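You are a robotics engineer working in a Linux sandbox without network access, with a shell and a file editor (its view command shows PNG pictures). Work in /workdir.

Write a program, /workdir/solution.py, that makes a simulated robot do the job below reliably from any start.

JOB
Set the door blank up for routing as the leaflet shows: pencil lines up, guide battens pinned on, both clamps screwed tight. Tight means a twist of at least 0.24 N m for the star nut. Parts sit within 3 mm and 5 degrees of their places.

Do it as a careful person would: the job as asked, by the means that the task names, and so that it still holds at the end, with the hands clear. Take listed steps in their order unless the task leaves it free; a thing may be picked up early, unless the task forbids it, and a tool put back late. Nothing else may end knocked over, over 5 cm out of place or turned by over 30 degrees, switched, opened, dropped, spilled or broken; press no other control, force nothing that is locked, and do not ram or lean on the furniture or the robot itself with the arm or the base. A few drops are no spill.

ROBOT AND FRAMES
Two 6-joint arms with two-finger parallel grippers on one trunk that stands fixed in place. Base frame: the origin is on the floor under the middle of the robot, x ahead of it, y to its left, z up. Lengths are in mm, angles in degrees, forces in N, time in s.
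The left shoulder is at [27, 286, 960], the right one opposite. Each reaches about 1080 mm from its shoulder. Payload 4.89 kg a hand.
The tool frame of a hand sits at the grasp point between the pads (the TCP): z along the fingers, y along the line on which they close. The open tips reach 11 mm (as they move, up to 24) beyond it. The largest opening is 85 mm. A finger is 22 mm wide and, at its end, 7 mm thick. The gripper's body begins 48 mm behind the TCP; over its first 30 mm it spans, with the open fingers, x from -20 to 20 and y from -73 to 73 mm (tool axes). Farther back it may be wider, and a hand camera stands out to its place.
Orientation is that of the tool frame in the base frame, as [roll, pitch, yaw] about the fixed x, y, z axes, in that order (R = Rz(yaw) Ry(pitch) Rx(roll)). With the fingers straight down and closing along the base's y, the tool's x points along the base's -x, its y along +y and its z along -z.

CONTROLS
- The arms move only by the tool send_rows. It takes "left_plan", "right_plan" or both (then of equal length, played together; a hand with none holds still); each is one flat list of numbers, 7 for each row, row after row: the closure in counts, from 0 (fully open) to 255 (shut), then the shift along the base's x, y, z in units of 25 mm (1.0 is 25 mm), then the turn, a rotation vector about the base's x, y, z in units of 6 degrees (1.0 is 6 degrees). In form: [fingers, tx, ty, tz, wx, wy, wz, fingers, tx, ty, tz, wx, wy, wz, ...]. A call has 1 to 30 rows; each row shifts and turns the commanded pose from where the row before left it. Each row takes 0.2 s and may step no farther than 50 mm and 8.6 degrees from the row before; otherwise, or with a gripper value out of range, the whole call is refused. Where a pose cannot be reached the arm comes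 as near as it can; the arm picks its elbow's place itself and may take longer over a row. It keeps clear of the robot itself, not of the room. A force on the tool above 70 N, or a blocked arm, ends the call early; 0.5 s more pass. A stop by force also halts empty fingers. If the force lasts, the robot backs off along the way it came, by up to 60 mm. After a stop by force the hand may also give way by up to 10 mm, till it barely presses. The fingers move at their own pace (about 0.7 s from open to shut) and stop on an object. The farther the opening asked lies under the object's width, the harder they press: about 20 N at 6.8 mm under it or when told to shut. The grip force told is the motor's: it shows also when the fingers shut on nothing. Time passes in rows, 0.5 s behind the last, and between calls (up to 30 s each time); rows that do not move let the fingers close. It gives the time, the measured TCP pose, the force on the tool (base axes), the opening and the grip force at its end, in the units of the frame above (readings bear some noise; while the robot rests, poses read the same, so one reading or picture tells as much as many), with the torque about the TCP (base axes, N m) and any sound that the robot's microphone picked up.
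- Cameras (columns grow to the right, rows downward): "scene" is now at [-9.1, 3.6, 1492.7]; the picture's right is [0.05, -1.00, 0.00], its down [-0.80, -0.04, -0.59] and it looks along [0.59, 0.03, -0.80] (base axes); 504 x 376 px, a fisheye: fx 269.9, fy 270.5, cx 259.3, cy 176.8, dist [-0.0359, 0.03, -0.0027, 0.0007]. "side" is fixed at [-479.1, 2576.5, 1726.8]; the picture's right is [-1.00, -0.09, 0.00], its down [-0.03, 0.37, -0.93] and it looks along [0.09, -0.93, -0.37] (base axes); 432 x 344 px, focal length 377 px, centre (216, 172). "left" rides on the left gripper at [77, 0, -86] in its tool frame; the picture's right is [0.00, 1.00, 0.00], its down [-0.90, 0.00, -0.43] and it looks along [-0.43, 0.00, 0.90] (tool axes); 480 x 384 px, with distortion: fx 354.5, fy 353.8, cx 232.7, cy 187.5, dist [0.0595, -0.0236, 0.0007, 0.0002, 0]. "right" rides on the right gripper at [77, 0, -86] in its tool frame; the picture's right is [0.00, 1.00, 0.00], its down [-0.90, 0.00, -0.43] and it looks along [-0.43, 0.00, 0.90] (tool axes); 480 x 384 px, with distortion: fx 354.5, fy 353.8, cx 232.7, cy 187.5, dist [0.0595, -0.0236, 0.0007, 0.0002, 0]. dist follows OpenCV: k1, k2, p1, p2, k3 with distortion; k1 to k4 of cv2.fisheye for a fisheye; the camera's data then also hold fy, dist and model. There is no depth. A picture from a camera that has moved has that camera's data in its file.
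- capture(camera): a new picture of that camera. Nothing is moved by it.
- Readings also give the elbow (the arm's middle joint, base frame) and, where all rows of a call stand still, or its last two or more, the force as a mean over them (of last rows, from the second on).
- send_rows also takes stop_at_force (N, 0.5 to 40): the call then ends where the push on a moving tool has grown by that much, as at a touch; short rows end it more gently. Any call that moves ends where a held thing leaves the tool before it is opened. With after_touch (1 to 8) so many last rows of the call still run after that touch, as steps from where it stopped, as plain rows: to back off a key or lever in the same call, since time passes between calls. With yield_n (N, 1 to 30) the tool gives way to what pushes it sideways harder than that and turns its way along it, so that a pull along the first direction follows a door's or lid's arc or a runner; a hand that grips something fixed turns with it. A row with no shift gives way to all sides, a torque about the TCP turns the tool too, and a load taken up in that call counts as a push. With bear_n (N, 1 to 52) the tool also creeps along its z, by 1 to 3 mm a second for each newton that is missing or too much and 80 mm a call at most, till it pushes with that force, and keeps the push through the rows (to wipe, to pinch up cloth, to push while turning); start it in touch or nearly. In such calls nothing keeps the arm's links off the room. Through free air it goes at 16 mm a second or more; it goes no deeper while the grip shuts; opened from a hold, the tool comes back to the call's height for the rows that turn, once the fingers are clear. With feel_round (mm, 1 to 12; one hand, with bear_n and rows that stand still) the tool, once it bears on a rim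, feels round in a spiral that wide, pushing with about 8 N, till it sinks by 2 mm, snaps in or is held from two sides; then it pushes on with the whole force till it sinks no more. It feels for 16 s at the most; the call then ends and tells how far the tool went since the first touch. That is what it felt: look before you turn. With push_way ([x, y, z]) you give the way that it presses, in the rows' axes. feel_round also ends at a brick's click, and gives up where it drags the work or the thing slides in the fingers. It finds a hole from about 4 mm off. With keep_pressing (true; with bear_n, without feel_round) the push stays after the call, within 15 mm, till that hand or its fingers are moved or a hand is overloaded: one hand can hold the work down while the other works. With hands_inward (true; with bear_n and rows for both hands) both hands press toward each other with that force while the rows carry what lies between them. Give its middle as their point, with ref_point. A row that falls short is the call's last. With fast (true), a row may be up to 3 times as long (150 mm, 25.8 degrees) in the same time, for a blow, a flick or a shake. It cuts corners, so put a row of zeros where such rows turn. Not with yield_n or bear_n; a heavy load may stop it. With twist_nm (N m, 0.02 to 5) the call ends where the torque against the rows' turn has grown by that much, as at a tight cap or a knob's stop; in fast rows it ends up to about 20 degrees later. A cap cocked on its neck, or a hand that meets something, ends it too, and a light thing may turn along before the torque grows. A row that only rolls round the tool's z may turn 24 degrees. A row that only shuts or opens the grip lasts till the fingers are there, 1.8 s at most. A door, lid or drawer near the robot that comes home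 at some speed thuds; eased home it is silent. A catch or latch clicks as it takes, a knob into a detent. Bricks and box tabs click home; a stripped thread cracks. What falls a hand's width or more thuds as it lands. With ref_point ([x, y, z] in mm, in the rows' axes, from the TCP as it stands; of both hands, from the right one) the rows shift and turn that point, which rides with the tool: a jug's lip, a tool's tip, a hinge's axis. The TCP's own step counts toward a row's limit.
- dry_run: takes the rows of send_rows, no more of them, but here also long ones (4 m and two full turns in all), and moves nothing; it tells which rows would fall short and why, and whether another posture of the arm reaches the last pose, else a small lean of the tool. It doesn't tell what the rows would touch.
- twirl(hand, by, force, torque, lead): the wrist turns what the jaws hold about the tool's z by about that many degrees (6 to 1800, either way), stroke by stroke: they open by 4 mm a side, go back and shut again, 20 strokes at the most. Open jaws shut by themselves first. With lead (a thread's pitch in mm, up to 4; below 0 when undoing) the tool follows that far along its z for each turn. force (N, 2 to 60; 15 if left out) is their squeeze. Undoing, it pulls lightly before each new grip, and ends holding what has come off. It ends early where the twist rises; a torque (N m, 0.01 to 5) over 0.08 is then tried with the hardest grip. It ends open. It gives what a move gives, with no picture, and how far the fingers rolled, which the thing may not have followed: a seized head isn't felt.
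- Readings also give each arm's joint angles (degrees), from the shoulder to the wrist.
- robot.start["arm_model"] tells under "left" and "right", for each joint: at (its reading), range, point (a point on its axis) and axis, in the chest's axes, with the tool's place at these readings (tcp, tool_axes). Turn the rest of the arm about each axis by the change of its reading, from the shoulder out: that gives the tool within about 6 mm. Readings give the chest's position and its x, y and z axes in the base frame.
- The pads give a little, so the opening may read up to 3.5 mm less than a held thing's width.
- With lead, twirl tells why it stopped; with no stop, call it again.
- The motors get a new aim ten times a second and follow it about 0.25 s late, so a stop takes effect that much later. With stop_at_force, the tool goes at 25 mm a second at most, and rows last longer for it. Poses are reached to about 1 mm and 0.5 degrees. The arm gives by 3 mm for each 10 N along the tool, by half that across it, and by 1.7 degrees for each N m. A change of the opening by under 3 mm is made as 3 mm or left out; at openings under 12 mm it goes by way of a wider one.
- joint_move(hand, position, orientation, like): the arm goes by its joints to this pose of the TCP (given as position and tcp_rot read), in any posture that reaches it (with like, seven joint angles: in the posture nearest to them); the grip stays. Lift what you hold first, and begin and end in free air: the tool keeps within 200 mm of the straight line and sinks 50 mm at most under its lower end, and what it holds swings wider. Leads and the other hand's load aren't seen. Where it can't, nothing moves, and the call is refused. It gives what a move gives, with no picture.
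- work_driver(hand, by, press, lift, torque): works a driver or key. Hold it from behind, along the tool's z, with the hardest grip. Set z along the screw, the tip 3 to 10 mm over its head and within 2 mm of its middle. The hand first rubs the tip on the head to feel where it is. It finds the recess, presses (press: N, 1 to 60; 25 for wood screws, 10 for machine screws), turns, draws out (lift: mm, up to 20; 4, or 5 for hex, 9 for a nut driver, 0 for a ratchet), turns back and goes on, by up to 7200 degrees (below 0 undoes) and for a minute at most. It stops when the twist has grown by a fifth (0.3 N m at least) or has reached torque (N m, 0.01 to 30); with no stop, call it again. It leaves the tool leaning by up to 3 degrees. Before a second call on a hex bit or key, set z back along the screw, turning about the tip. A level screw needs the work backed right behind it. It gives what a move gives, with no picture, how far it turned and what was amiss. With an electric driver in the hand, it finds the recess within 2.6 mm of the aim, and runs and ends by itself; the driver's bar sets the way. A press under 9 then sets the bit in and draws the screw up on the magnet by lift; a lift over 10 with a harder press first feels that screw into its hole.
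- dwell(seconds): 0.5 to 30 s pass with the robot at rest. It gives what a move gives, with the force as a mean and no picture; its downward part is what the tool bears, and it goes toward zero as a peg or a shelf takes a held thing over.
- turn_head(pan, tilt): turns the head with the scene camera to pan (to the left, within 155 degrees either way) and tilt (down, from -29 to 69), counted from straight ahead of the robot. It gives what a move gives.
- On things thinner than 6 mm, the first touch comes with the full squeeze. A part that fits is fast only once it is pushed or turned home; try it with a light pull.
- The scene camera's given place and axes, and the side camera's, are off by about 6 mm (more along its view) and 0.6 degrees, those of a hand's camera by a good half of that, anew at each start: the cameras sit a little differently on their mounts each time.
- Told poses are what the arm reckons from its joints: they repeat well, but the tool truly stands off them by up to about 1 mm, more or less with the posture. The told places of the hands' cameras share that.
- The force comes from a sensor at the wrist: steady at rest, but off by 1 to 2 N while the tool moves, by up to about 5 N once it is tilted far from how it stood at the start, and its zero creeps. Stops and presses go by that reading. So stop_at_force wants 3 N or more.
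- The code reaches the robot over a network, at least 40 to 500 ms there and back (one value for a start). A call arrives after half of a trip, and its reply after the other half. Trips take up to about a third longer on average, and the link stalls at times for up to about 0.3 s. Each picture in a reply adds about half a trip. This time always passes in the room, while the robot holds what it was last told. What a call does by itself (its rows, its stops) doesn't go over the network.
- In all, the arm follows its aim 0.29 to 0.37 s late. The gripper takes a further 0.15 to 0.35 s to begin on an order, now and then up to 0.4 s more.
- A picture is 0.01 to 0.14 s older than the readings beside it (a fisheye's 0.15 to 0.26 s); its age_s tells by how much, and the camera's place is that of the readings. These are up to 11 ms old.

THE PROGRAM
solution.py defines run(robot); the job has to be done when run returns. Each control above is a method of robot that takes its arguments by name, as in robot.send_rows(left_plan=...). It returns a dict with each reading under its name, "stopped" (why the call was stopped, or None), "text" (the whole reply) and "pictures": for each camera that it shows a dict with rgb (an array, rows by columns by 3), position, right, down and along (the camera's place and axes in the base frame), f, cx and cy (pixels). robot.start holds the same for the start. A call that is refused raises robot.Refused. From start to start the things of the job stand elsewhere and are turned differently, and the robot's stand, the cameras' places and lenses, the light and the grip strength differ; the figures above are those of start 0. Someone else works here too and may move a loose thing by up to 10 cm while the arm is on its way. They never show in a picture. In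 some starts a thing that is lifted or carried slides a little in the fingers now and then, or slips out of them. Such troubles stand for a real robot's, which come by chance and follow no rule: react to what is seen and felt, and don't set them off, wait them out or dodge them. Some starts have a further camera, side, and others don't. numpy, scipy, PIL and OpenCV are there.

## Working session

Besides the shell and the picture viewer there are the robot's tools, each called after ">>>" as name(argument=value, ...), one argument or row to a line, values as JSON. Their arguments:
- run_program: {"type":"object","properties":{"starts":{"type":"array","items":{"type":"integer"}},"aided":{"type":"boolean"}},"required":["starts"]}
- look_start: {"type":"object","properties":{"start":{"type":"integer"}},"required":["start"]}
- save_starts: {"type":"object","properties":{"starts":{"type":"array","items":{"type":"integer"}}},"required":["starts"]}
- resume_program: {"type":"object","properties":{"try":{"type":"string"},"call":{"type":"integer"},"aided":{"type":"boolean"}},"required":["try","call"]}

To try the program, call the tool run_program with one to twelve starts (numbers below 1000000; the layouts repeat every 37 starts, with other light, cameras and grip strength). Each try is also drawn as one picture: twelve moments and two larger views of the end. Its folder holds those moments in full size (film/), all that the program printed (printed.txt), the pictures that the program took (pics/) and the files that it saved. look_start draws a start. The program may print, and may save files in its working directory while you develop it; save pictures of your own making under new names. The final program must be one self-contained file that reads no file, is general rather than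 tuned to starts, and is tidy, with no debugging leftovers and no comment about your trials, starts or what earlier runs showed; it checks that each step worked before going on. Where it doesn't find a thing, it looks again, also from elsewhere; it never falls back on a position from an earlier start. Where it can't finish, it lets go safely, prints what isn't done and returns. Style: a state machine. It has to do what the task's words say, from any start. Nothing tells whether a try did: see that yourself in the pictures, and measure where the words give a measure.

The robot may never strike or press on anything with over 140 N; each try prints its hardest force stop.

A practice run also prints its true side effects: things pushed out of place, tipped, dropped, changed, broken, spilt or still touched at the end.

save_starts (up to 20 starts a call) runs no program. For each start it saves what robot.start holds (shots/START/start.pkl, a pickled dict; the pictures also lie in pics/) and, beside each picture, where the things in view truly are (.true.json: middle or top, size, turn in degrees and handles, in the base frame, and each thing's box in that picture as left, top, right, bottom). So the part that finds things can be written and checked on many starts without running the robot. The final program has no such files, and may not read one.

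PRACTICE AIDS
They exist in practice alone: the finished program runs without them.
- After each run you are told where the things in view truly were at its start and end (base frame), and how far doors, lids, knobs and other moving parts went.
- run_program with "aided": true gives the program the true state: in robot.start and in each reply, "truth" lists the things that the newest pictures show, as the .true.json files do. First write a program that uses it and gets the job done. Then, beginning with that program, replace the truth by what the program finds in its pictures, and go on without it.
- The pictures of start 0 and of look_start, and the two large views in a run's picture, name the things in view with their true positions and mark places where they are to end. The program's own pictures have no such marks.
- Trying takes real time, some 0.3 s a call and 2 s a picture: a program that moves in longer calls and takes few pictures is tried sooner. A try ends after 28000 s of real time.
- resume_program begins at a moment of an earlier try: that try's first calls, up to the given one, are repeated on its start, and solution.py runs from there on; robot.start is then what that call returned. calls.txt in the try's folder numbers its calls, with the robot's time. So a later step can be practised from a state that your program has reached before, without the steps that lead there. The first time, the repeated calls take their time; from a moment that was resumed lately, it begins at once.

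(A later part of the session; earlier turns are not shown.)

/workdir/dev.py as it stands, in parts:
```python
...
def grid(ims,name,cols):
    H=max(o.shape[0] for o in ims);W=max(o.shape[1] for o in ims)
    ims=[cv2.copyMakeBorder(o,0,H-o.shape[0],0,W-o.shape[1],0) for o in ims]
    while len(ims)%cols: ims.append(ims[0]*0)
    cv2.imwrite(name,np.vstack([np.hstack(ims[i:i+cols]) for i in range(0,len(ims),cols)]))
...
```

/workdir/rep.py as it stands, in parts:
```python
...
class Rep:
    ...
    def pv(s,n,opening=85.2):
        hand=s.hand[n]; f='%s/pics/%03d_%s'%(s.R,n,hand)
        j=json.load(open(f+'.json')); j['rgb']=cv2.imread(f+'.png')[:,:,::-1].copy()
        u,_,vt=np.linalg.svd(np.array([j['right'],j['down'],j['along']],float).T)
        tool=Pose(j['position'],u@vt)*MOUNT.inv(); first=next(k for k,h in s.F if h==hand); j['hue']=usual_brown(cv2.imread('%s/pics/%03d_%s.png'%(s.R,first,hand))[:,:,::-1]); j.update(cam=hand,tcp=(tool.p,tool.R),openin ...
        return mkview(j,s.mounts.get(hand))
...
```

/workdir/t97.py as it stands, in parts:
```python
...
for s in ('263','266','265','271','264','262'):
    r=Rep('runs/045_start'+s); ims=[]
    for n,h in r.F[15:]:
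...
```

View /workdir/v/b.png

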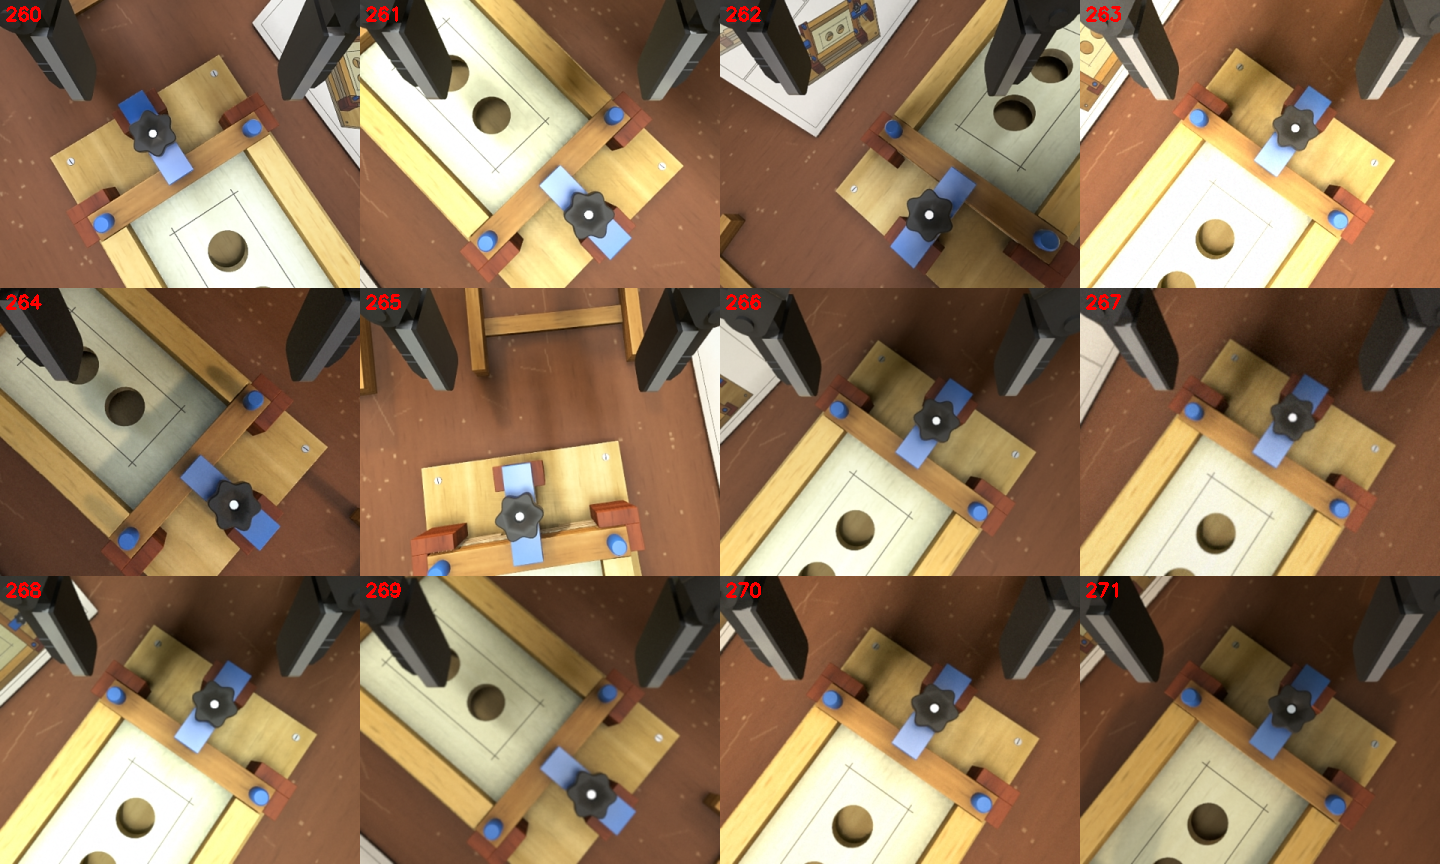

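View /workdir/v/s263.png

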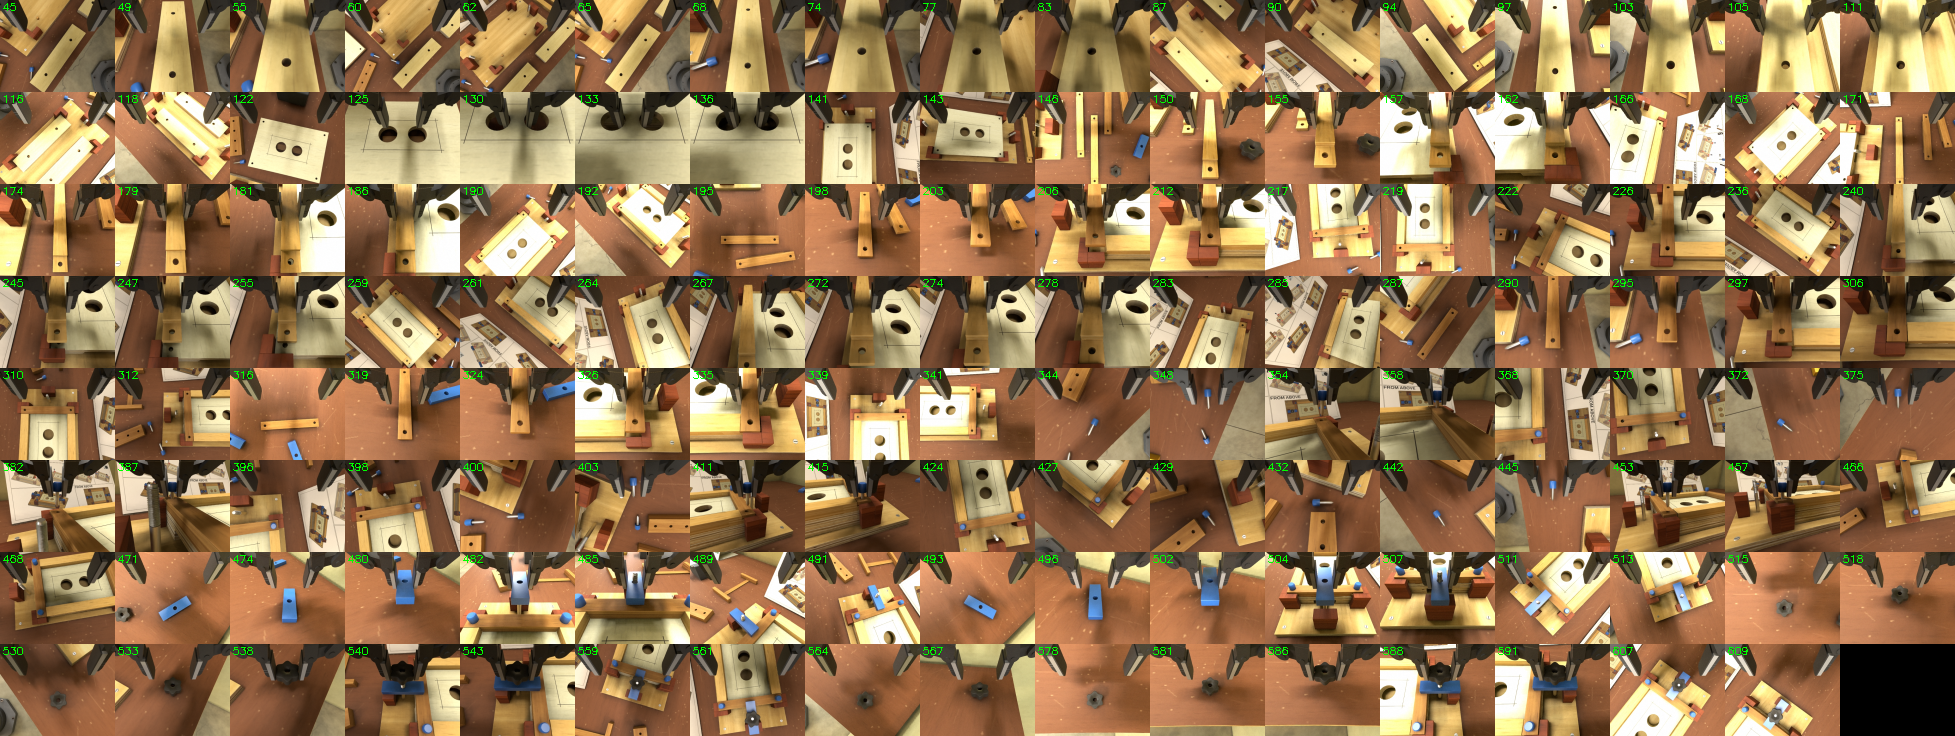

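View /workdir/v/s266.png

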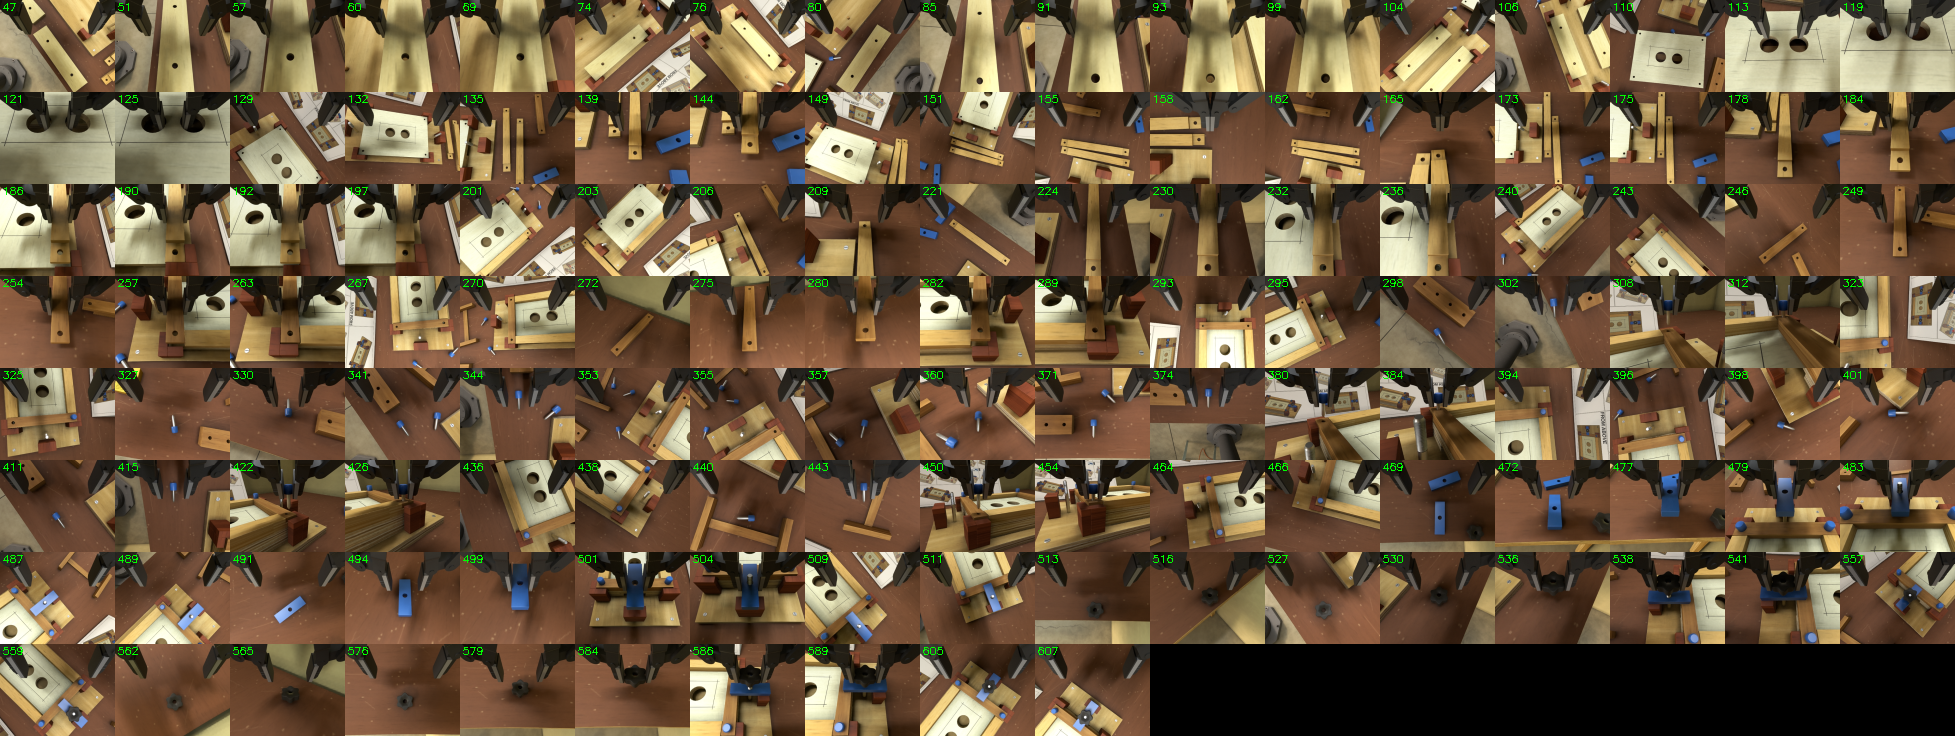

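```bash
cd /workdir; for d in runs/045_*; do echo $d $(stat -c '%w|%y' $d/solution.py | cut -c12-19,48-55) $(stat -c %y $d/film.png | cut -c12-19) $(stat -c %y $(ls $d/pics/*.png | head -1) | cut -c12-19); done; cat > t98.py <<'EOF'
exec(open('rep.py').read())
for group,name in ((('260','261'),'1'),(('262','264'),'2'),(('265','267'),'3'),(('268','269'),'4'),(('270','271'),'5')):
    ims=[]
    for s in group:
        r=Rep('runs/045_start'+s)
        for n,h in r.F[15:]:
            im=cv2.resize(cv2.imread('%s/pics/%03d_%s.png'%(r.R,n,h))[::-1,::-1],None,fx=0.22,fy=0.22,interpolation=cv2.INTER_AREA); cv2.putText(im,str(n),(2,10),0,0.35,(0,255,0),1); ims.append(im)
        ims+=[ims[0]*0]*(-len(ims)%18)
    grid(ims,'v/g%s.png'%name,18)
EOF
python3 t98.py
```

```text
runs/045_start260 10:11:1510:11:15 00:00:00 00:00:00
runs/045_start261 10:11:1610:11:16 00:00:00 00:00:00
runs/045_start262 10:11:1510:11:15 00:00:00 00:00:00
runs/045_start263 10:10:3310:10:33 00:00:00 00:00:00
runs/045_start264 10:11:1510:11:15 00:00:00 00:00:00
runs/045_start265 10:09:5310:09:53 00:00:00 00:00:00
runs/045_start266 10:10:3510:10:35 00:00:00 00:00:00
runs/045_start267 10:10:3310:10:33 00:00:00 00:00:00
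runs/045_start268 10:10:3710:10:37 00:00:00 00:00:00
runs/045_start269 10:09:5210:09:52 00:00:00 00:00:00
runs/045_start270 10:09:5310:09:53 00:00:00 00:00:00
runs/045_start271 10:09:5310:09:53 00:00:00 00:00:00
```

View /workdir/v/g1.png

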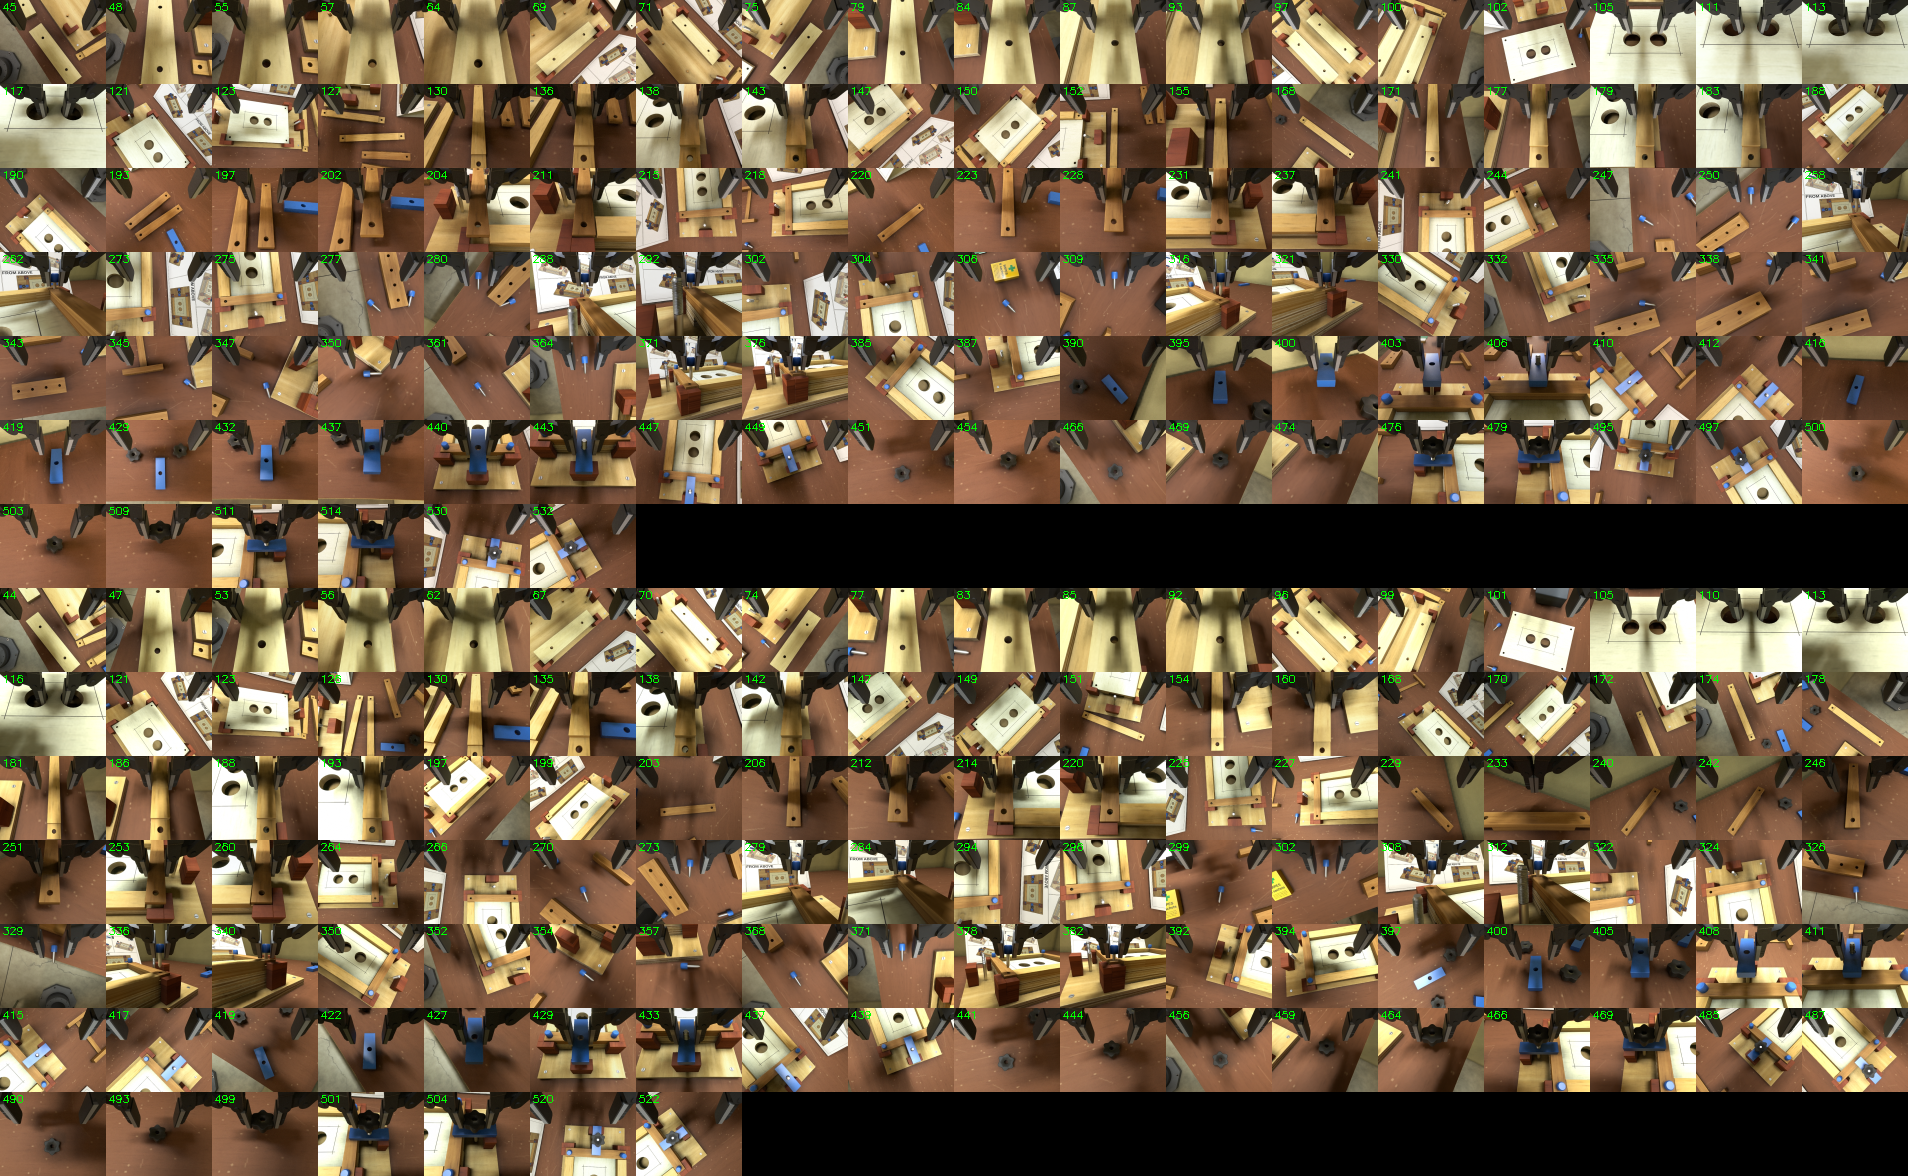

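View /workdir/v/g2.png

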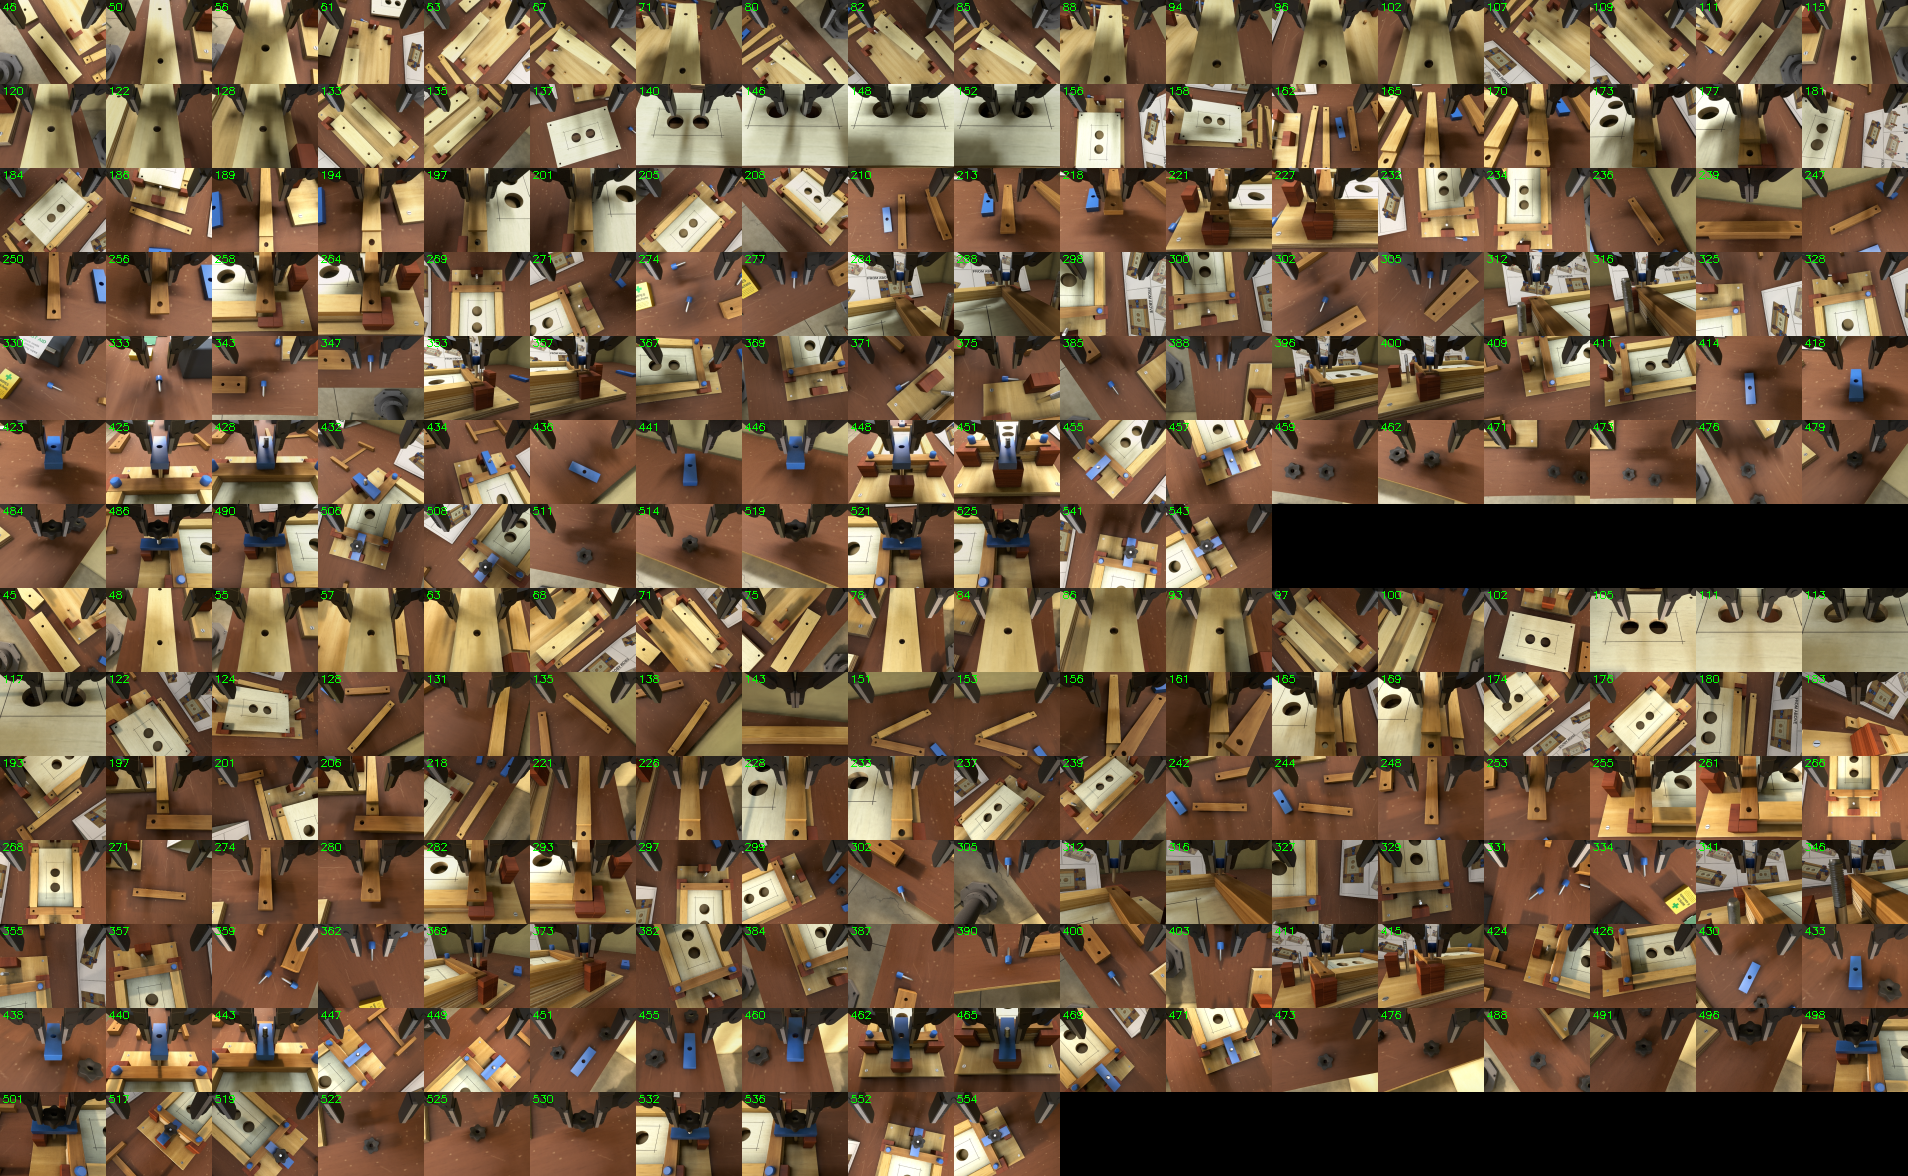

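View /workdir/v/g3.png

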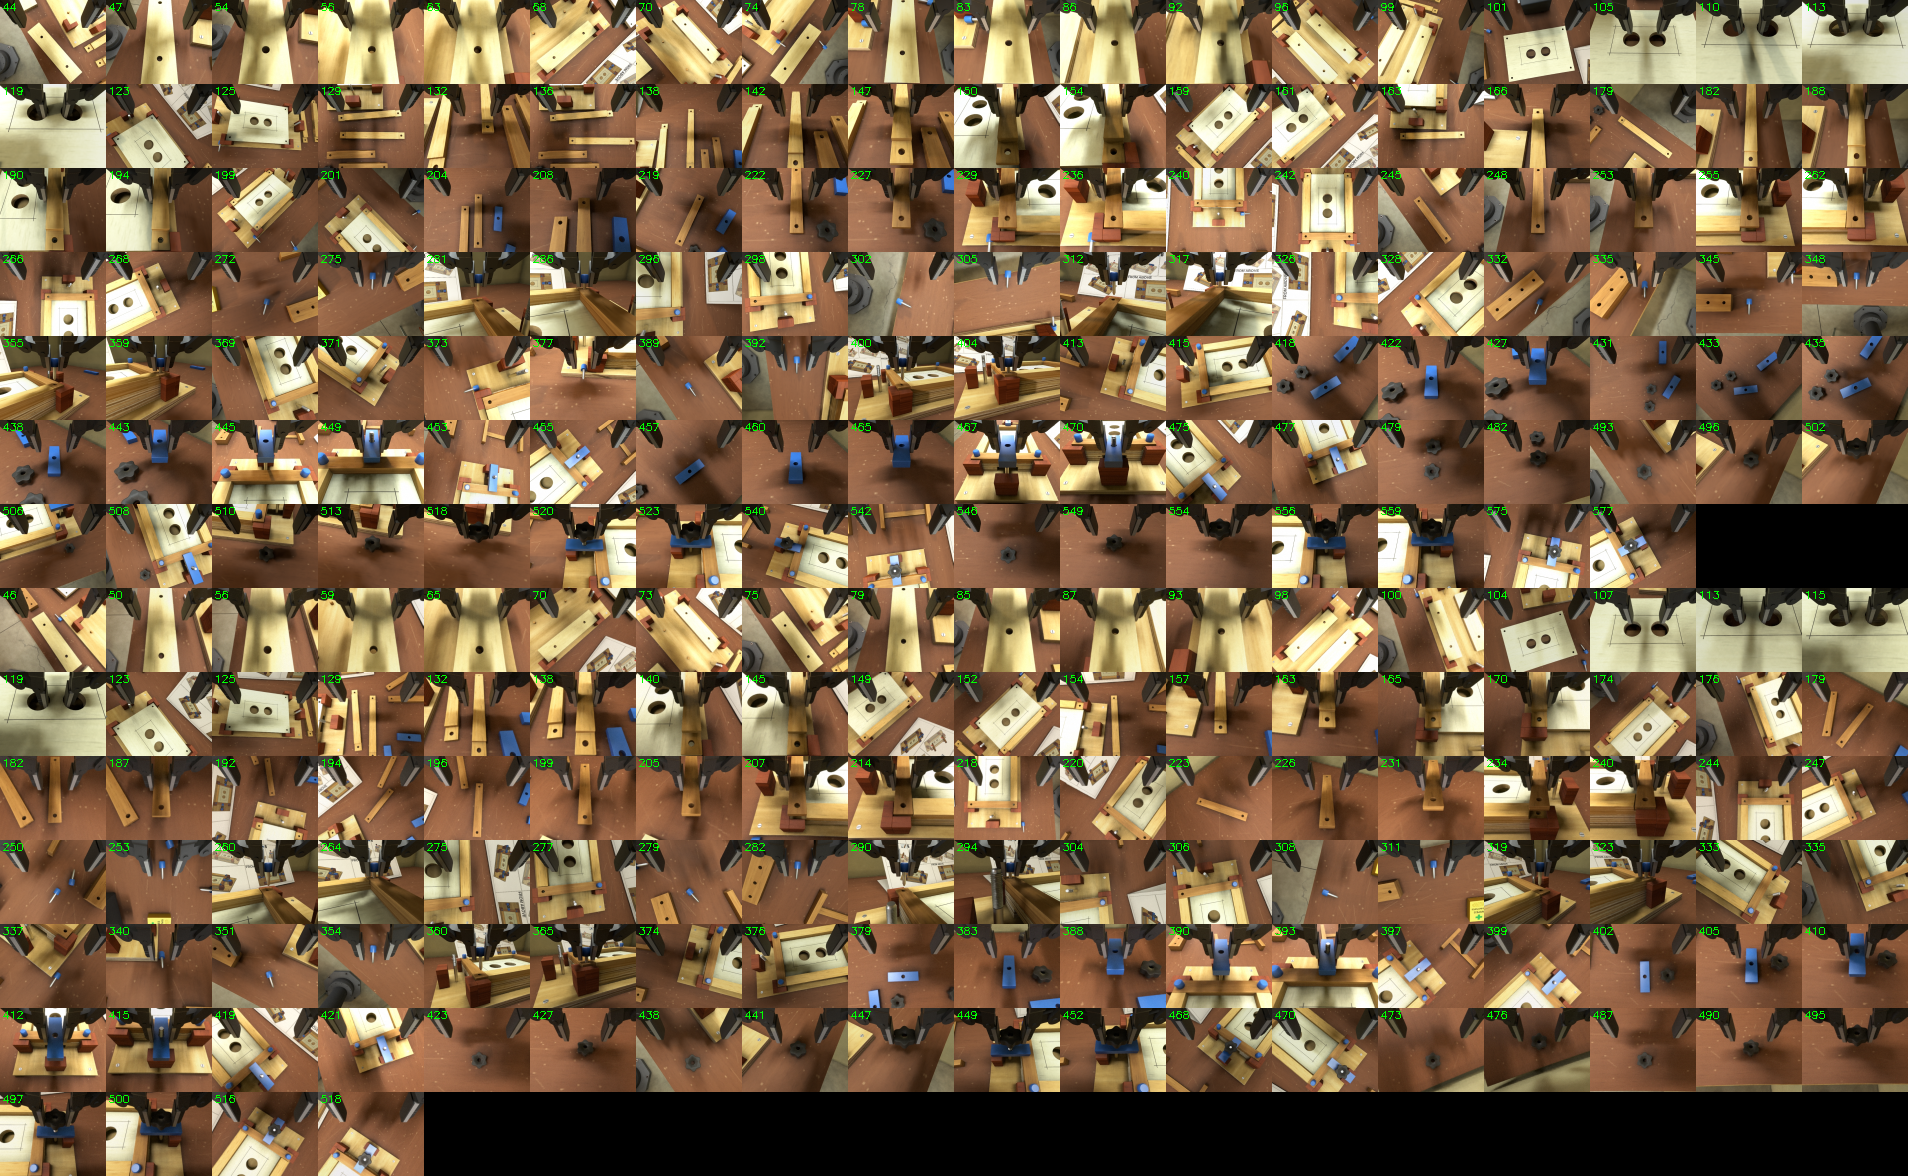

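View /workdir/v/g4.png

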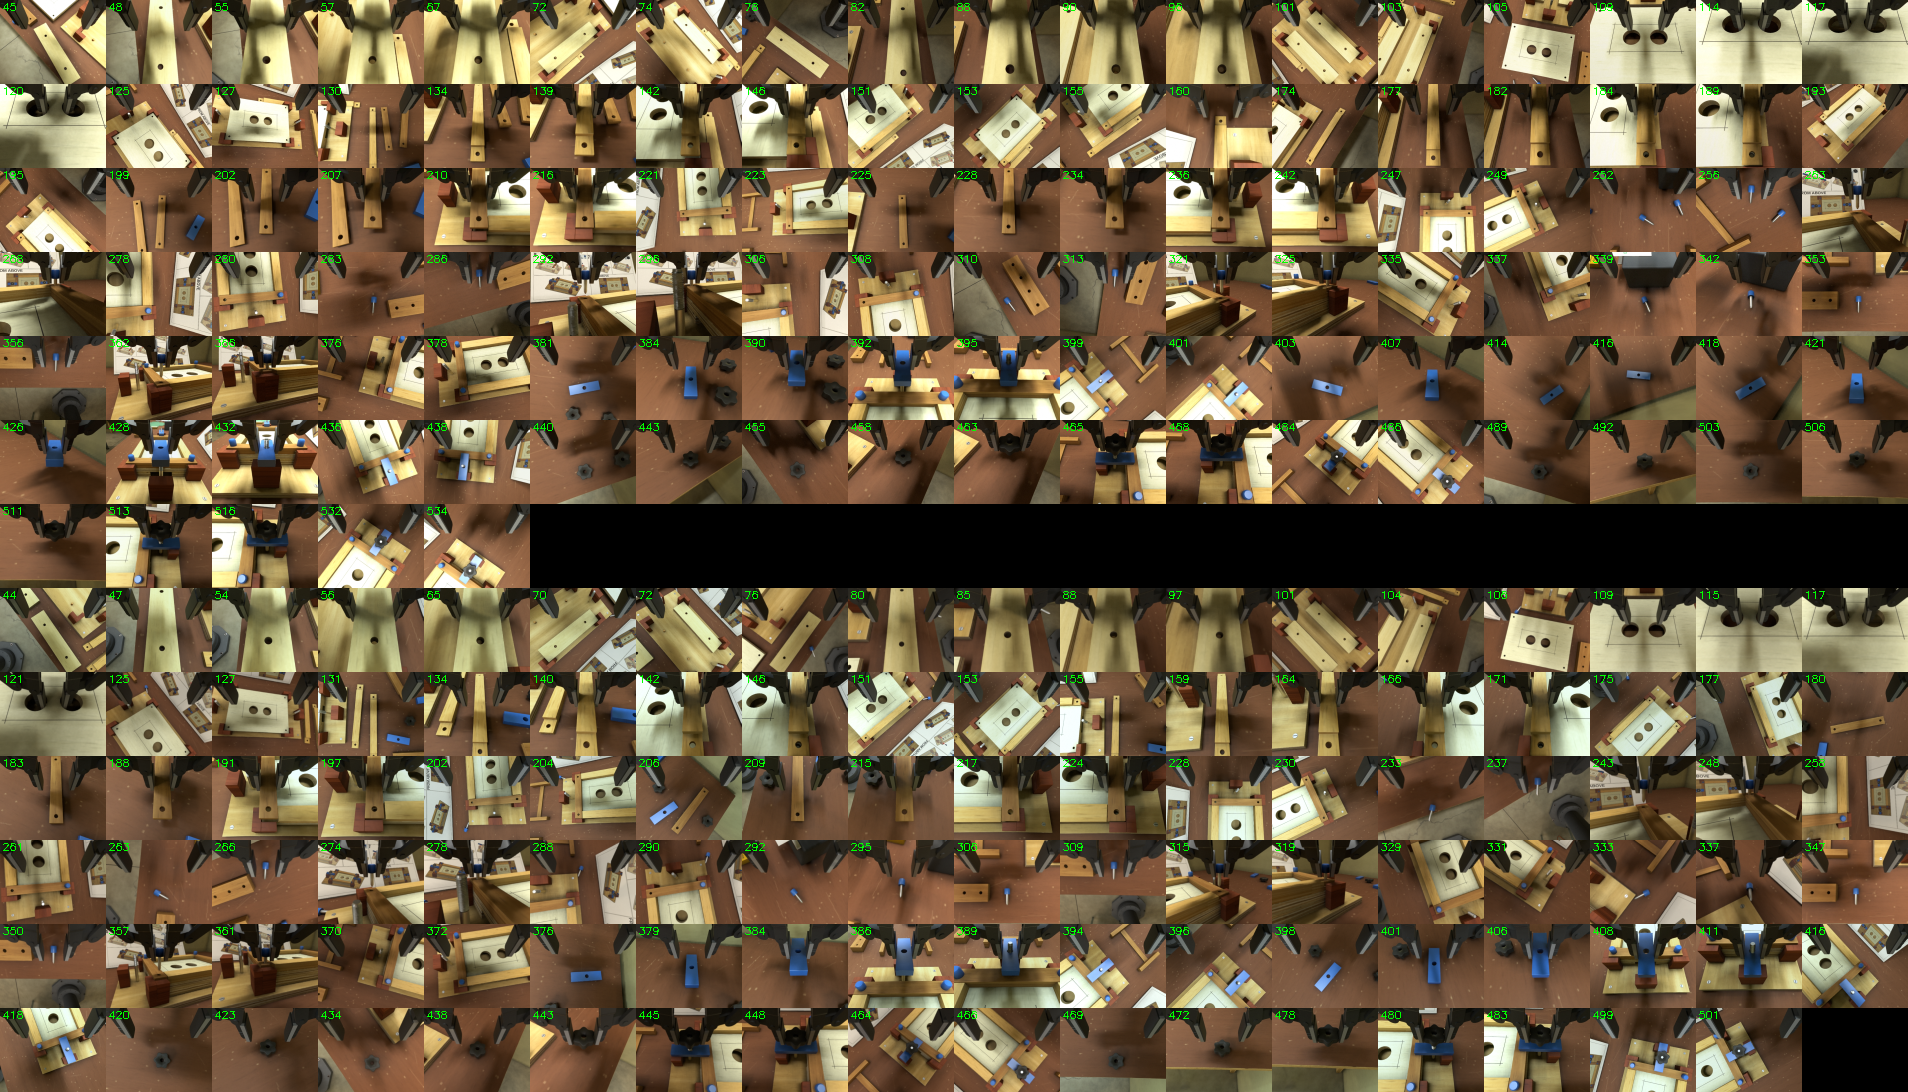

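View /workdir/v/g5.png

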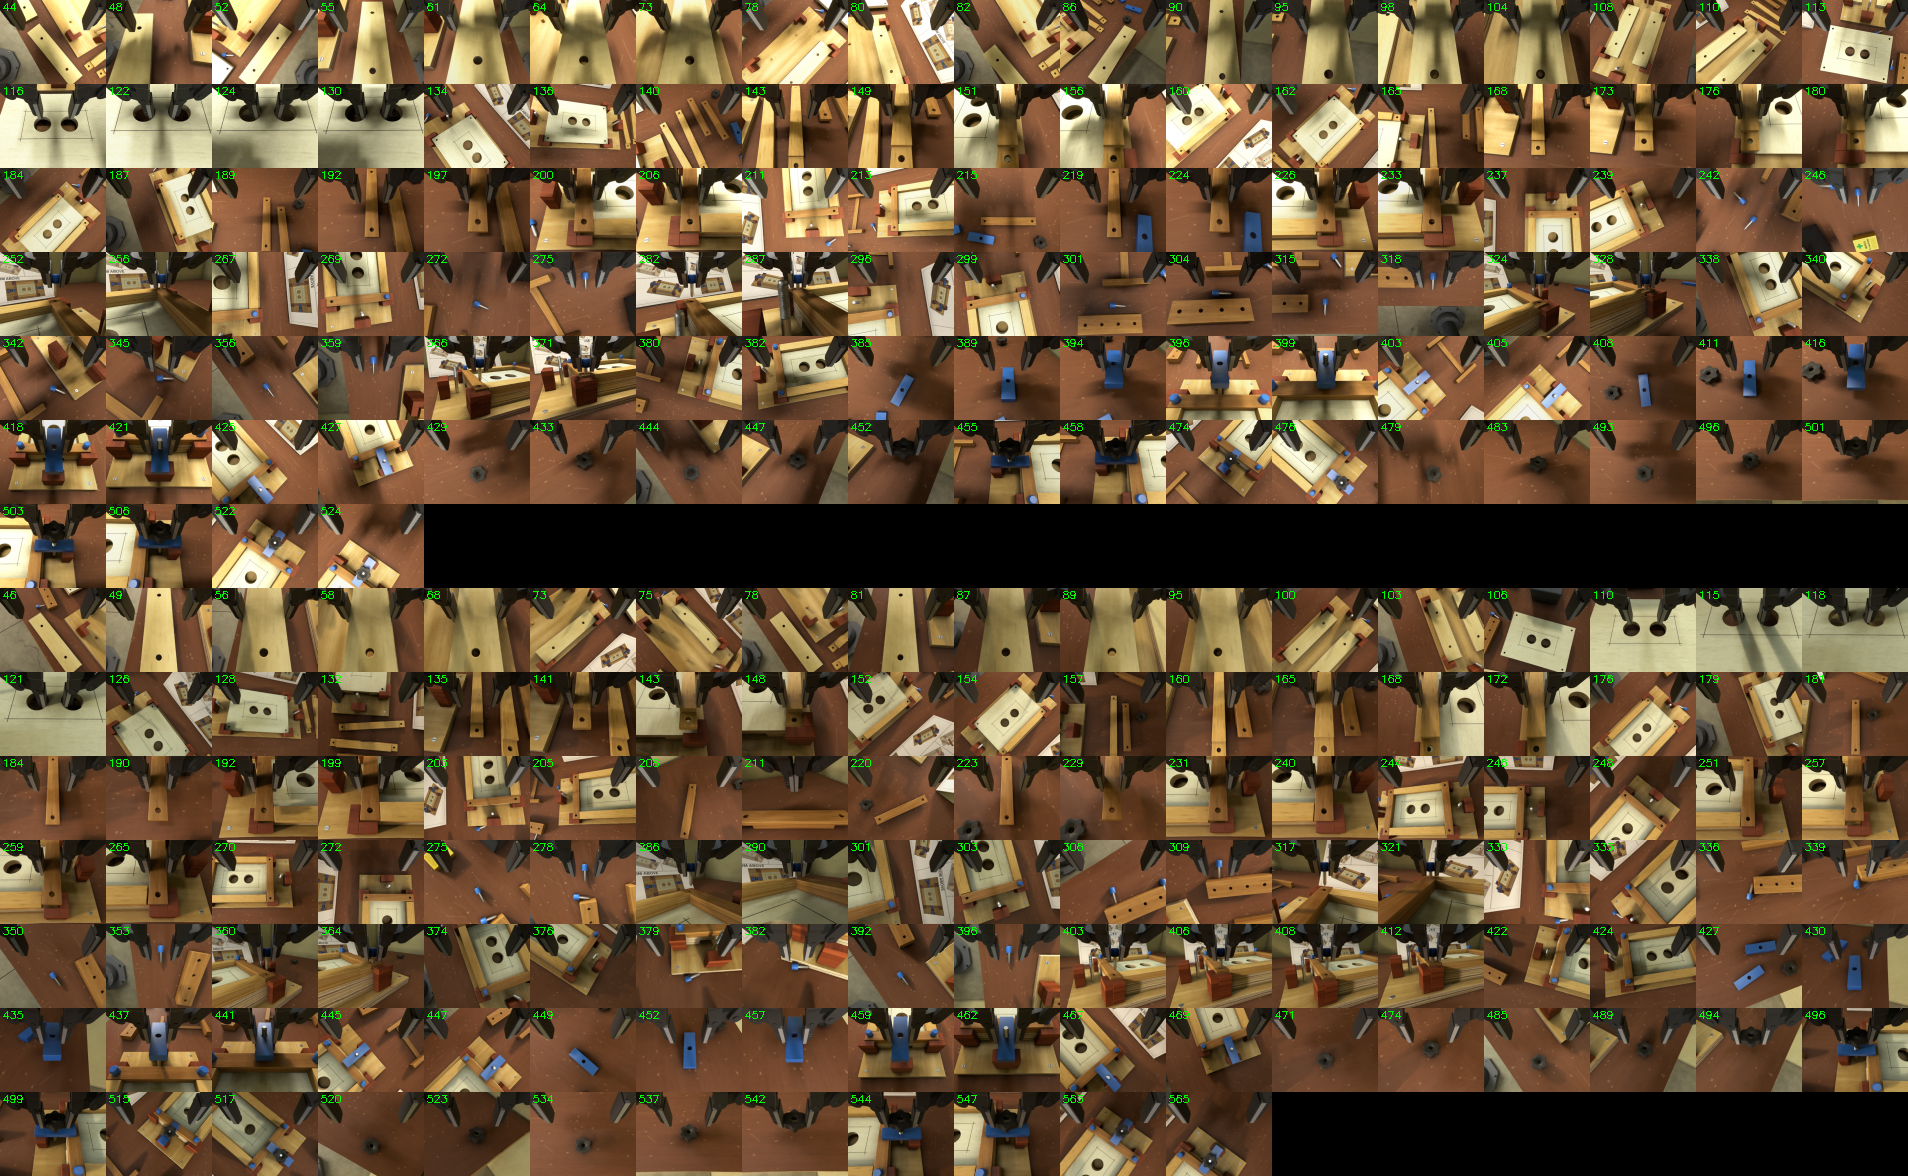

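```bash
cd /workdir && cmp solution.py runs/045_start271/solution.py && echo "identical to the tested file"; sed -n 1,30p solution.py; grep -n "open(\|print(\|note(\|truth\|pickle\|traceback\|imwrite\|KNAME\|time\.sleep" solution.py; grep -n -i "trial\|earlier run\|start [0-9]" solution.py; tail -22 solution.py; python3 -m pyflakes solution.py 2>&1 | head
```

```text
identical to the tested file
"""Sets a door blank up for routing, in the leaflet's order: backing strips, door blank, long battens, short battens,
guide pins, clamp bars and star nuts.

The hand cameras survey the table; the jig and the parts are found by fitting models to the pictures' edges. A state
machine (class Job) then takes one part at a time, seats it by sight and touch and looks whether it sits right. A part
that is hard to get at, has been moved or has fallen is looked for, pushed clear or righted, and taken again.

Lengths are in mm and angles in degrees.
"""
import copy
import itertools
from collections import Counter, defaultdict
from functools import cached_property, lru_cache

import cv2
import numpy as np
from scipy.spatial.transform import Rotation

# ---------------------------------------------------------------- geometry

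HANDS = ("left", "right")
UP = np.array([0.0, 0.0, 1.0])


def turn(axis, degrees):
    """Rotation matrix about the x, y or z axis."""
    c, s = np.cos(np.radians(degrees)), np.sin(np.radians(degrees))
    i, j = {"x": (1, 2), "y": (2, 0), "z": (0, 1)}[axis]
    m = np.eye(3)
    m[i, i], m[i, j], m[j, i], m[j, j] = c, -s, s, c
2175:        print("Gave up:", self.trouble)
2192:                print("Not done: %d x %s" % (missing, kind.name))
2194:            print("Not done: the pencil lines were not seen on the door's upper face")
            arm.grip(self.move.opening)
        self.withdraw()
        return self.park

    def park(self):
        self.use("left")
        self.use("right")
        return self.report

    def report(self):
        for kind in ORDER:
            missing = len(kind.seats) - sum(t.kind is kind and t.seat is not None for t in self.bench.things)
            if missing:
                print("Not done: %d x %s" % (missing, kind.name))
        if not self.lines_up:
            print("Not done: the pencil lines were not seen on the door's upper face")
        return None


def run(robot):
    job = Job(robot)
    job.run(job.find_wall)
python3.13: No module named pyflakes
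```

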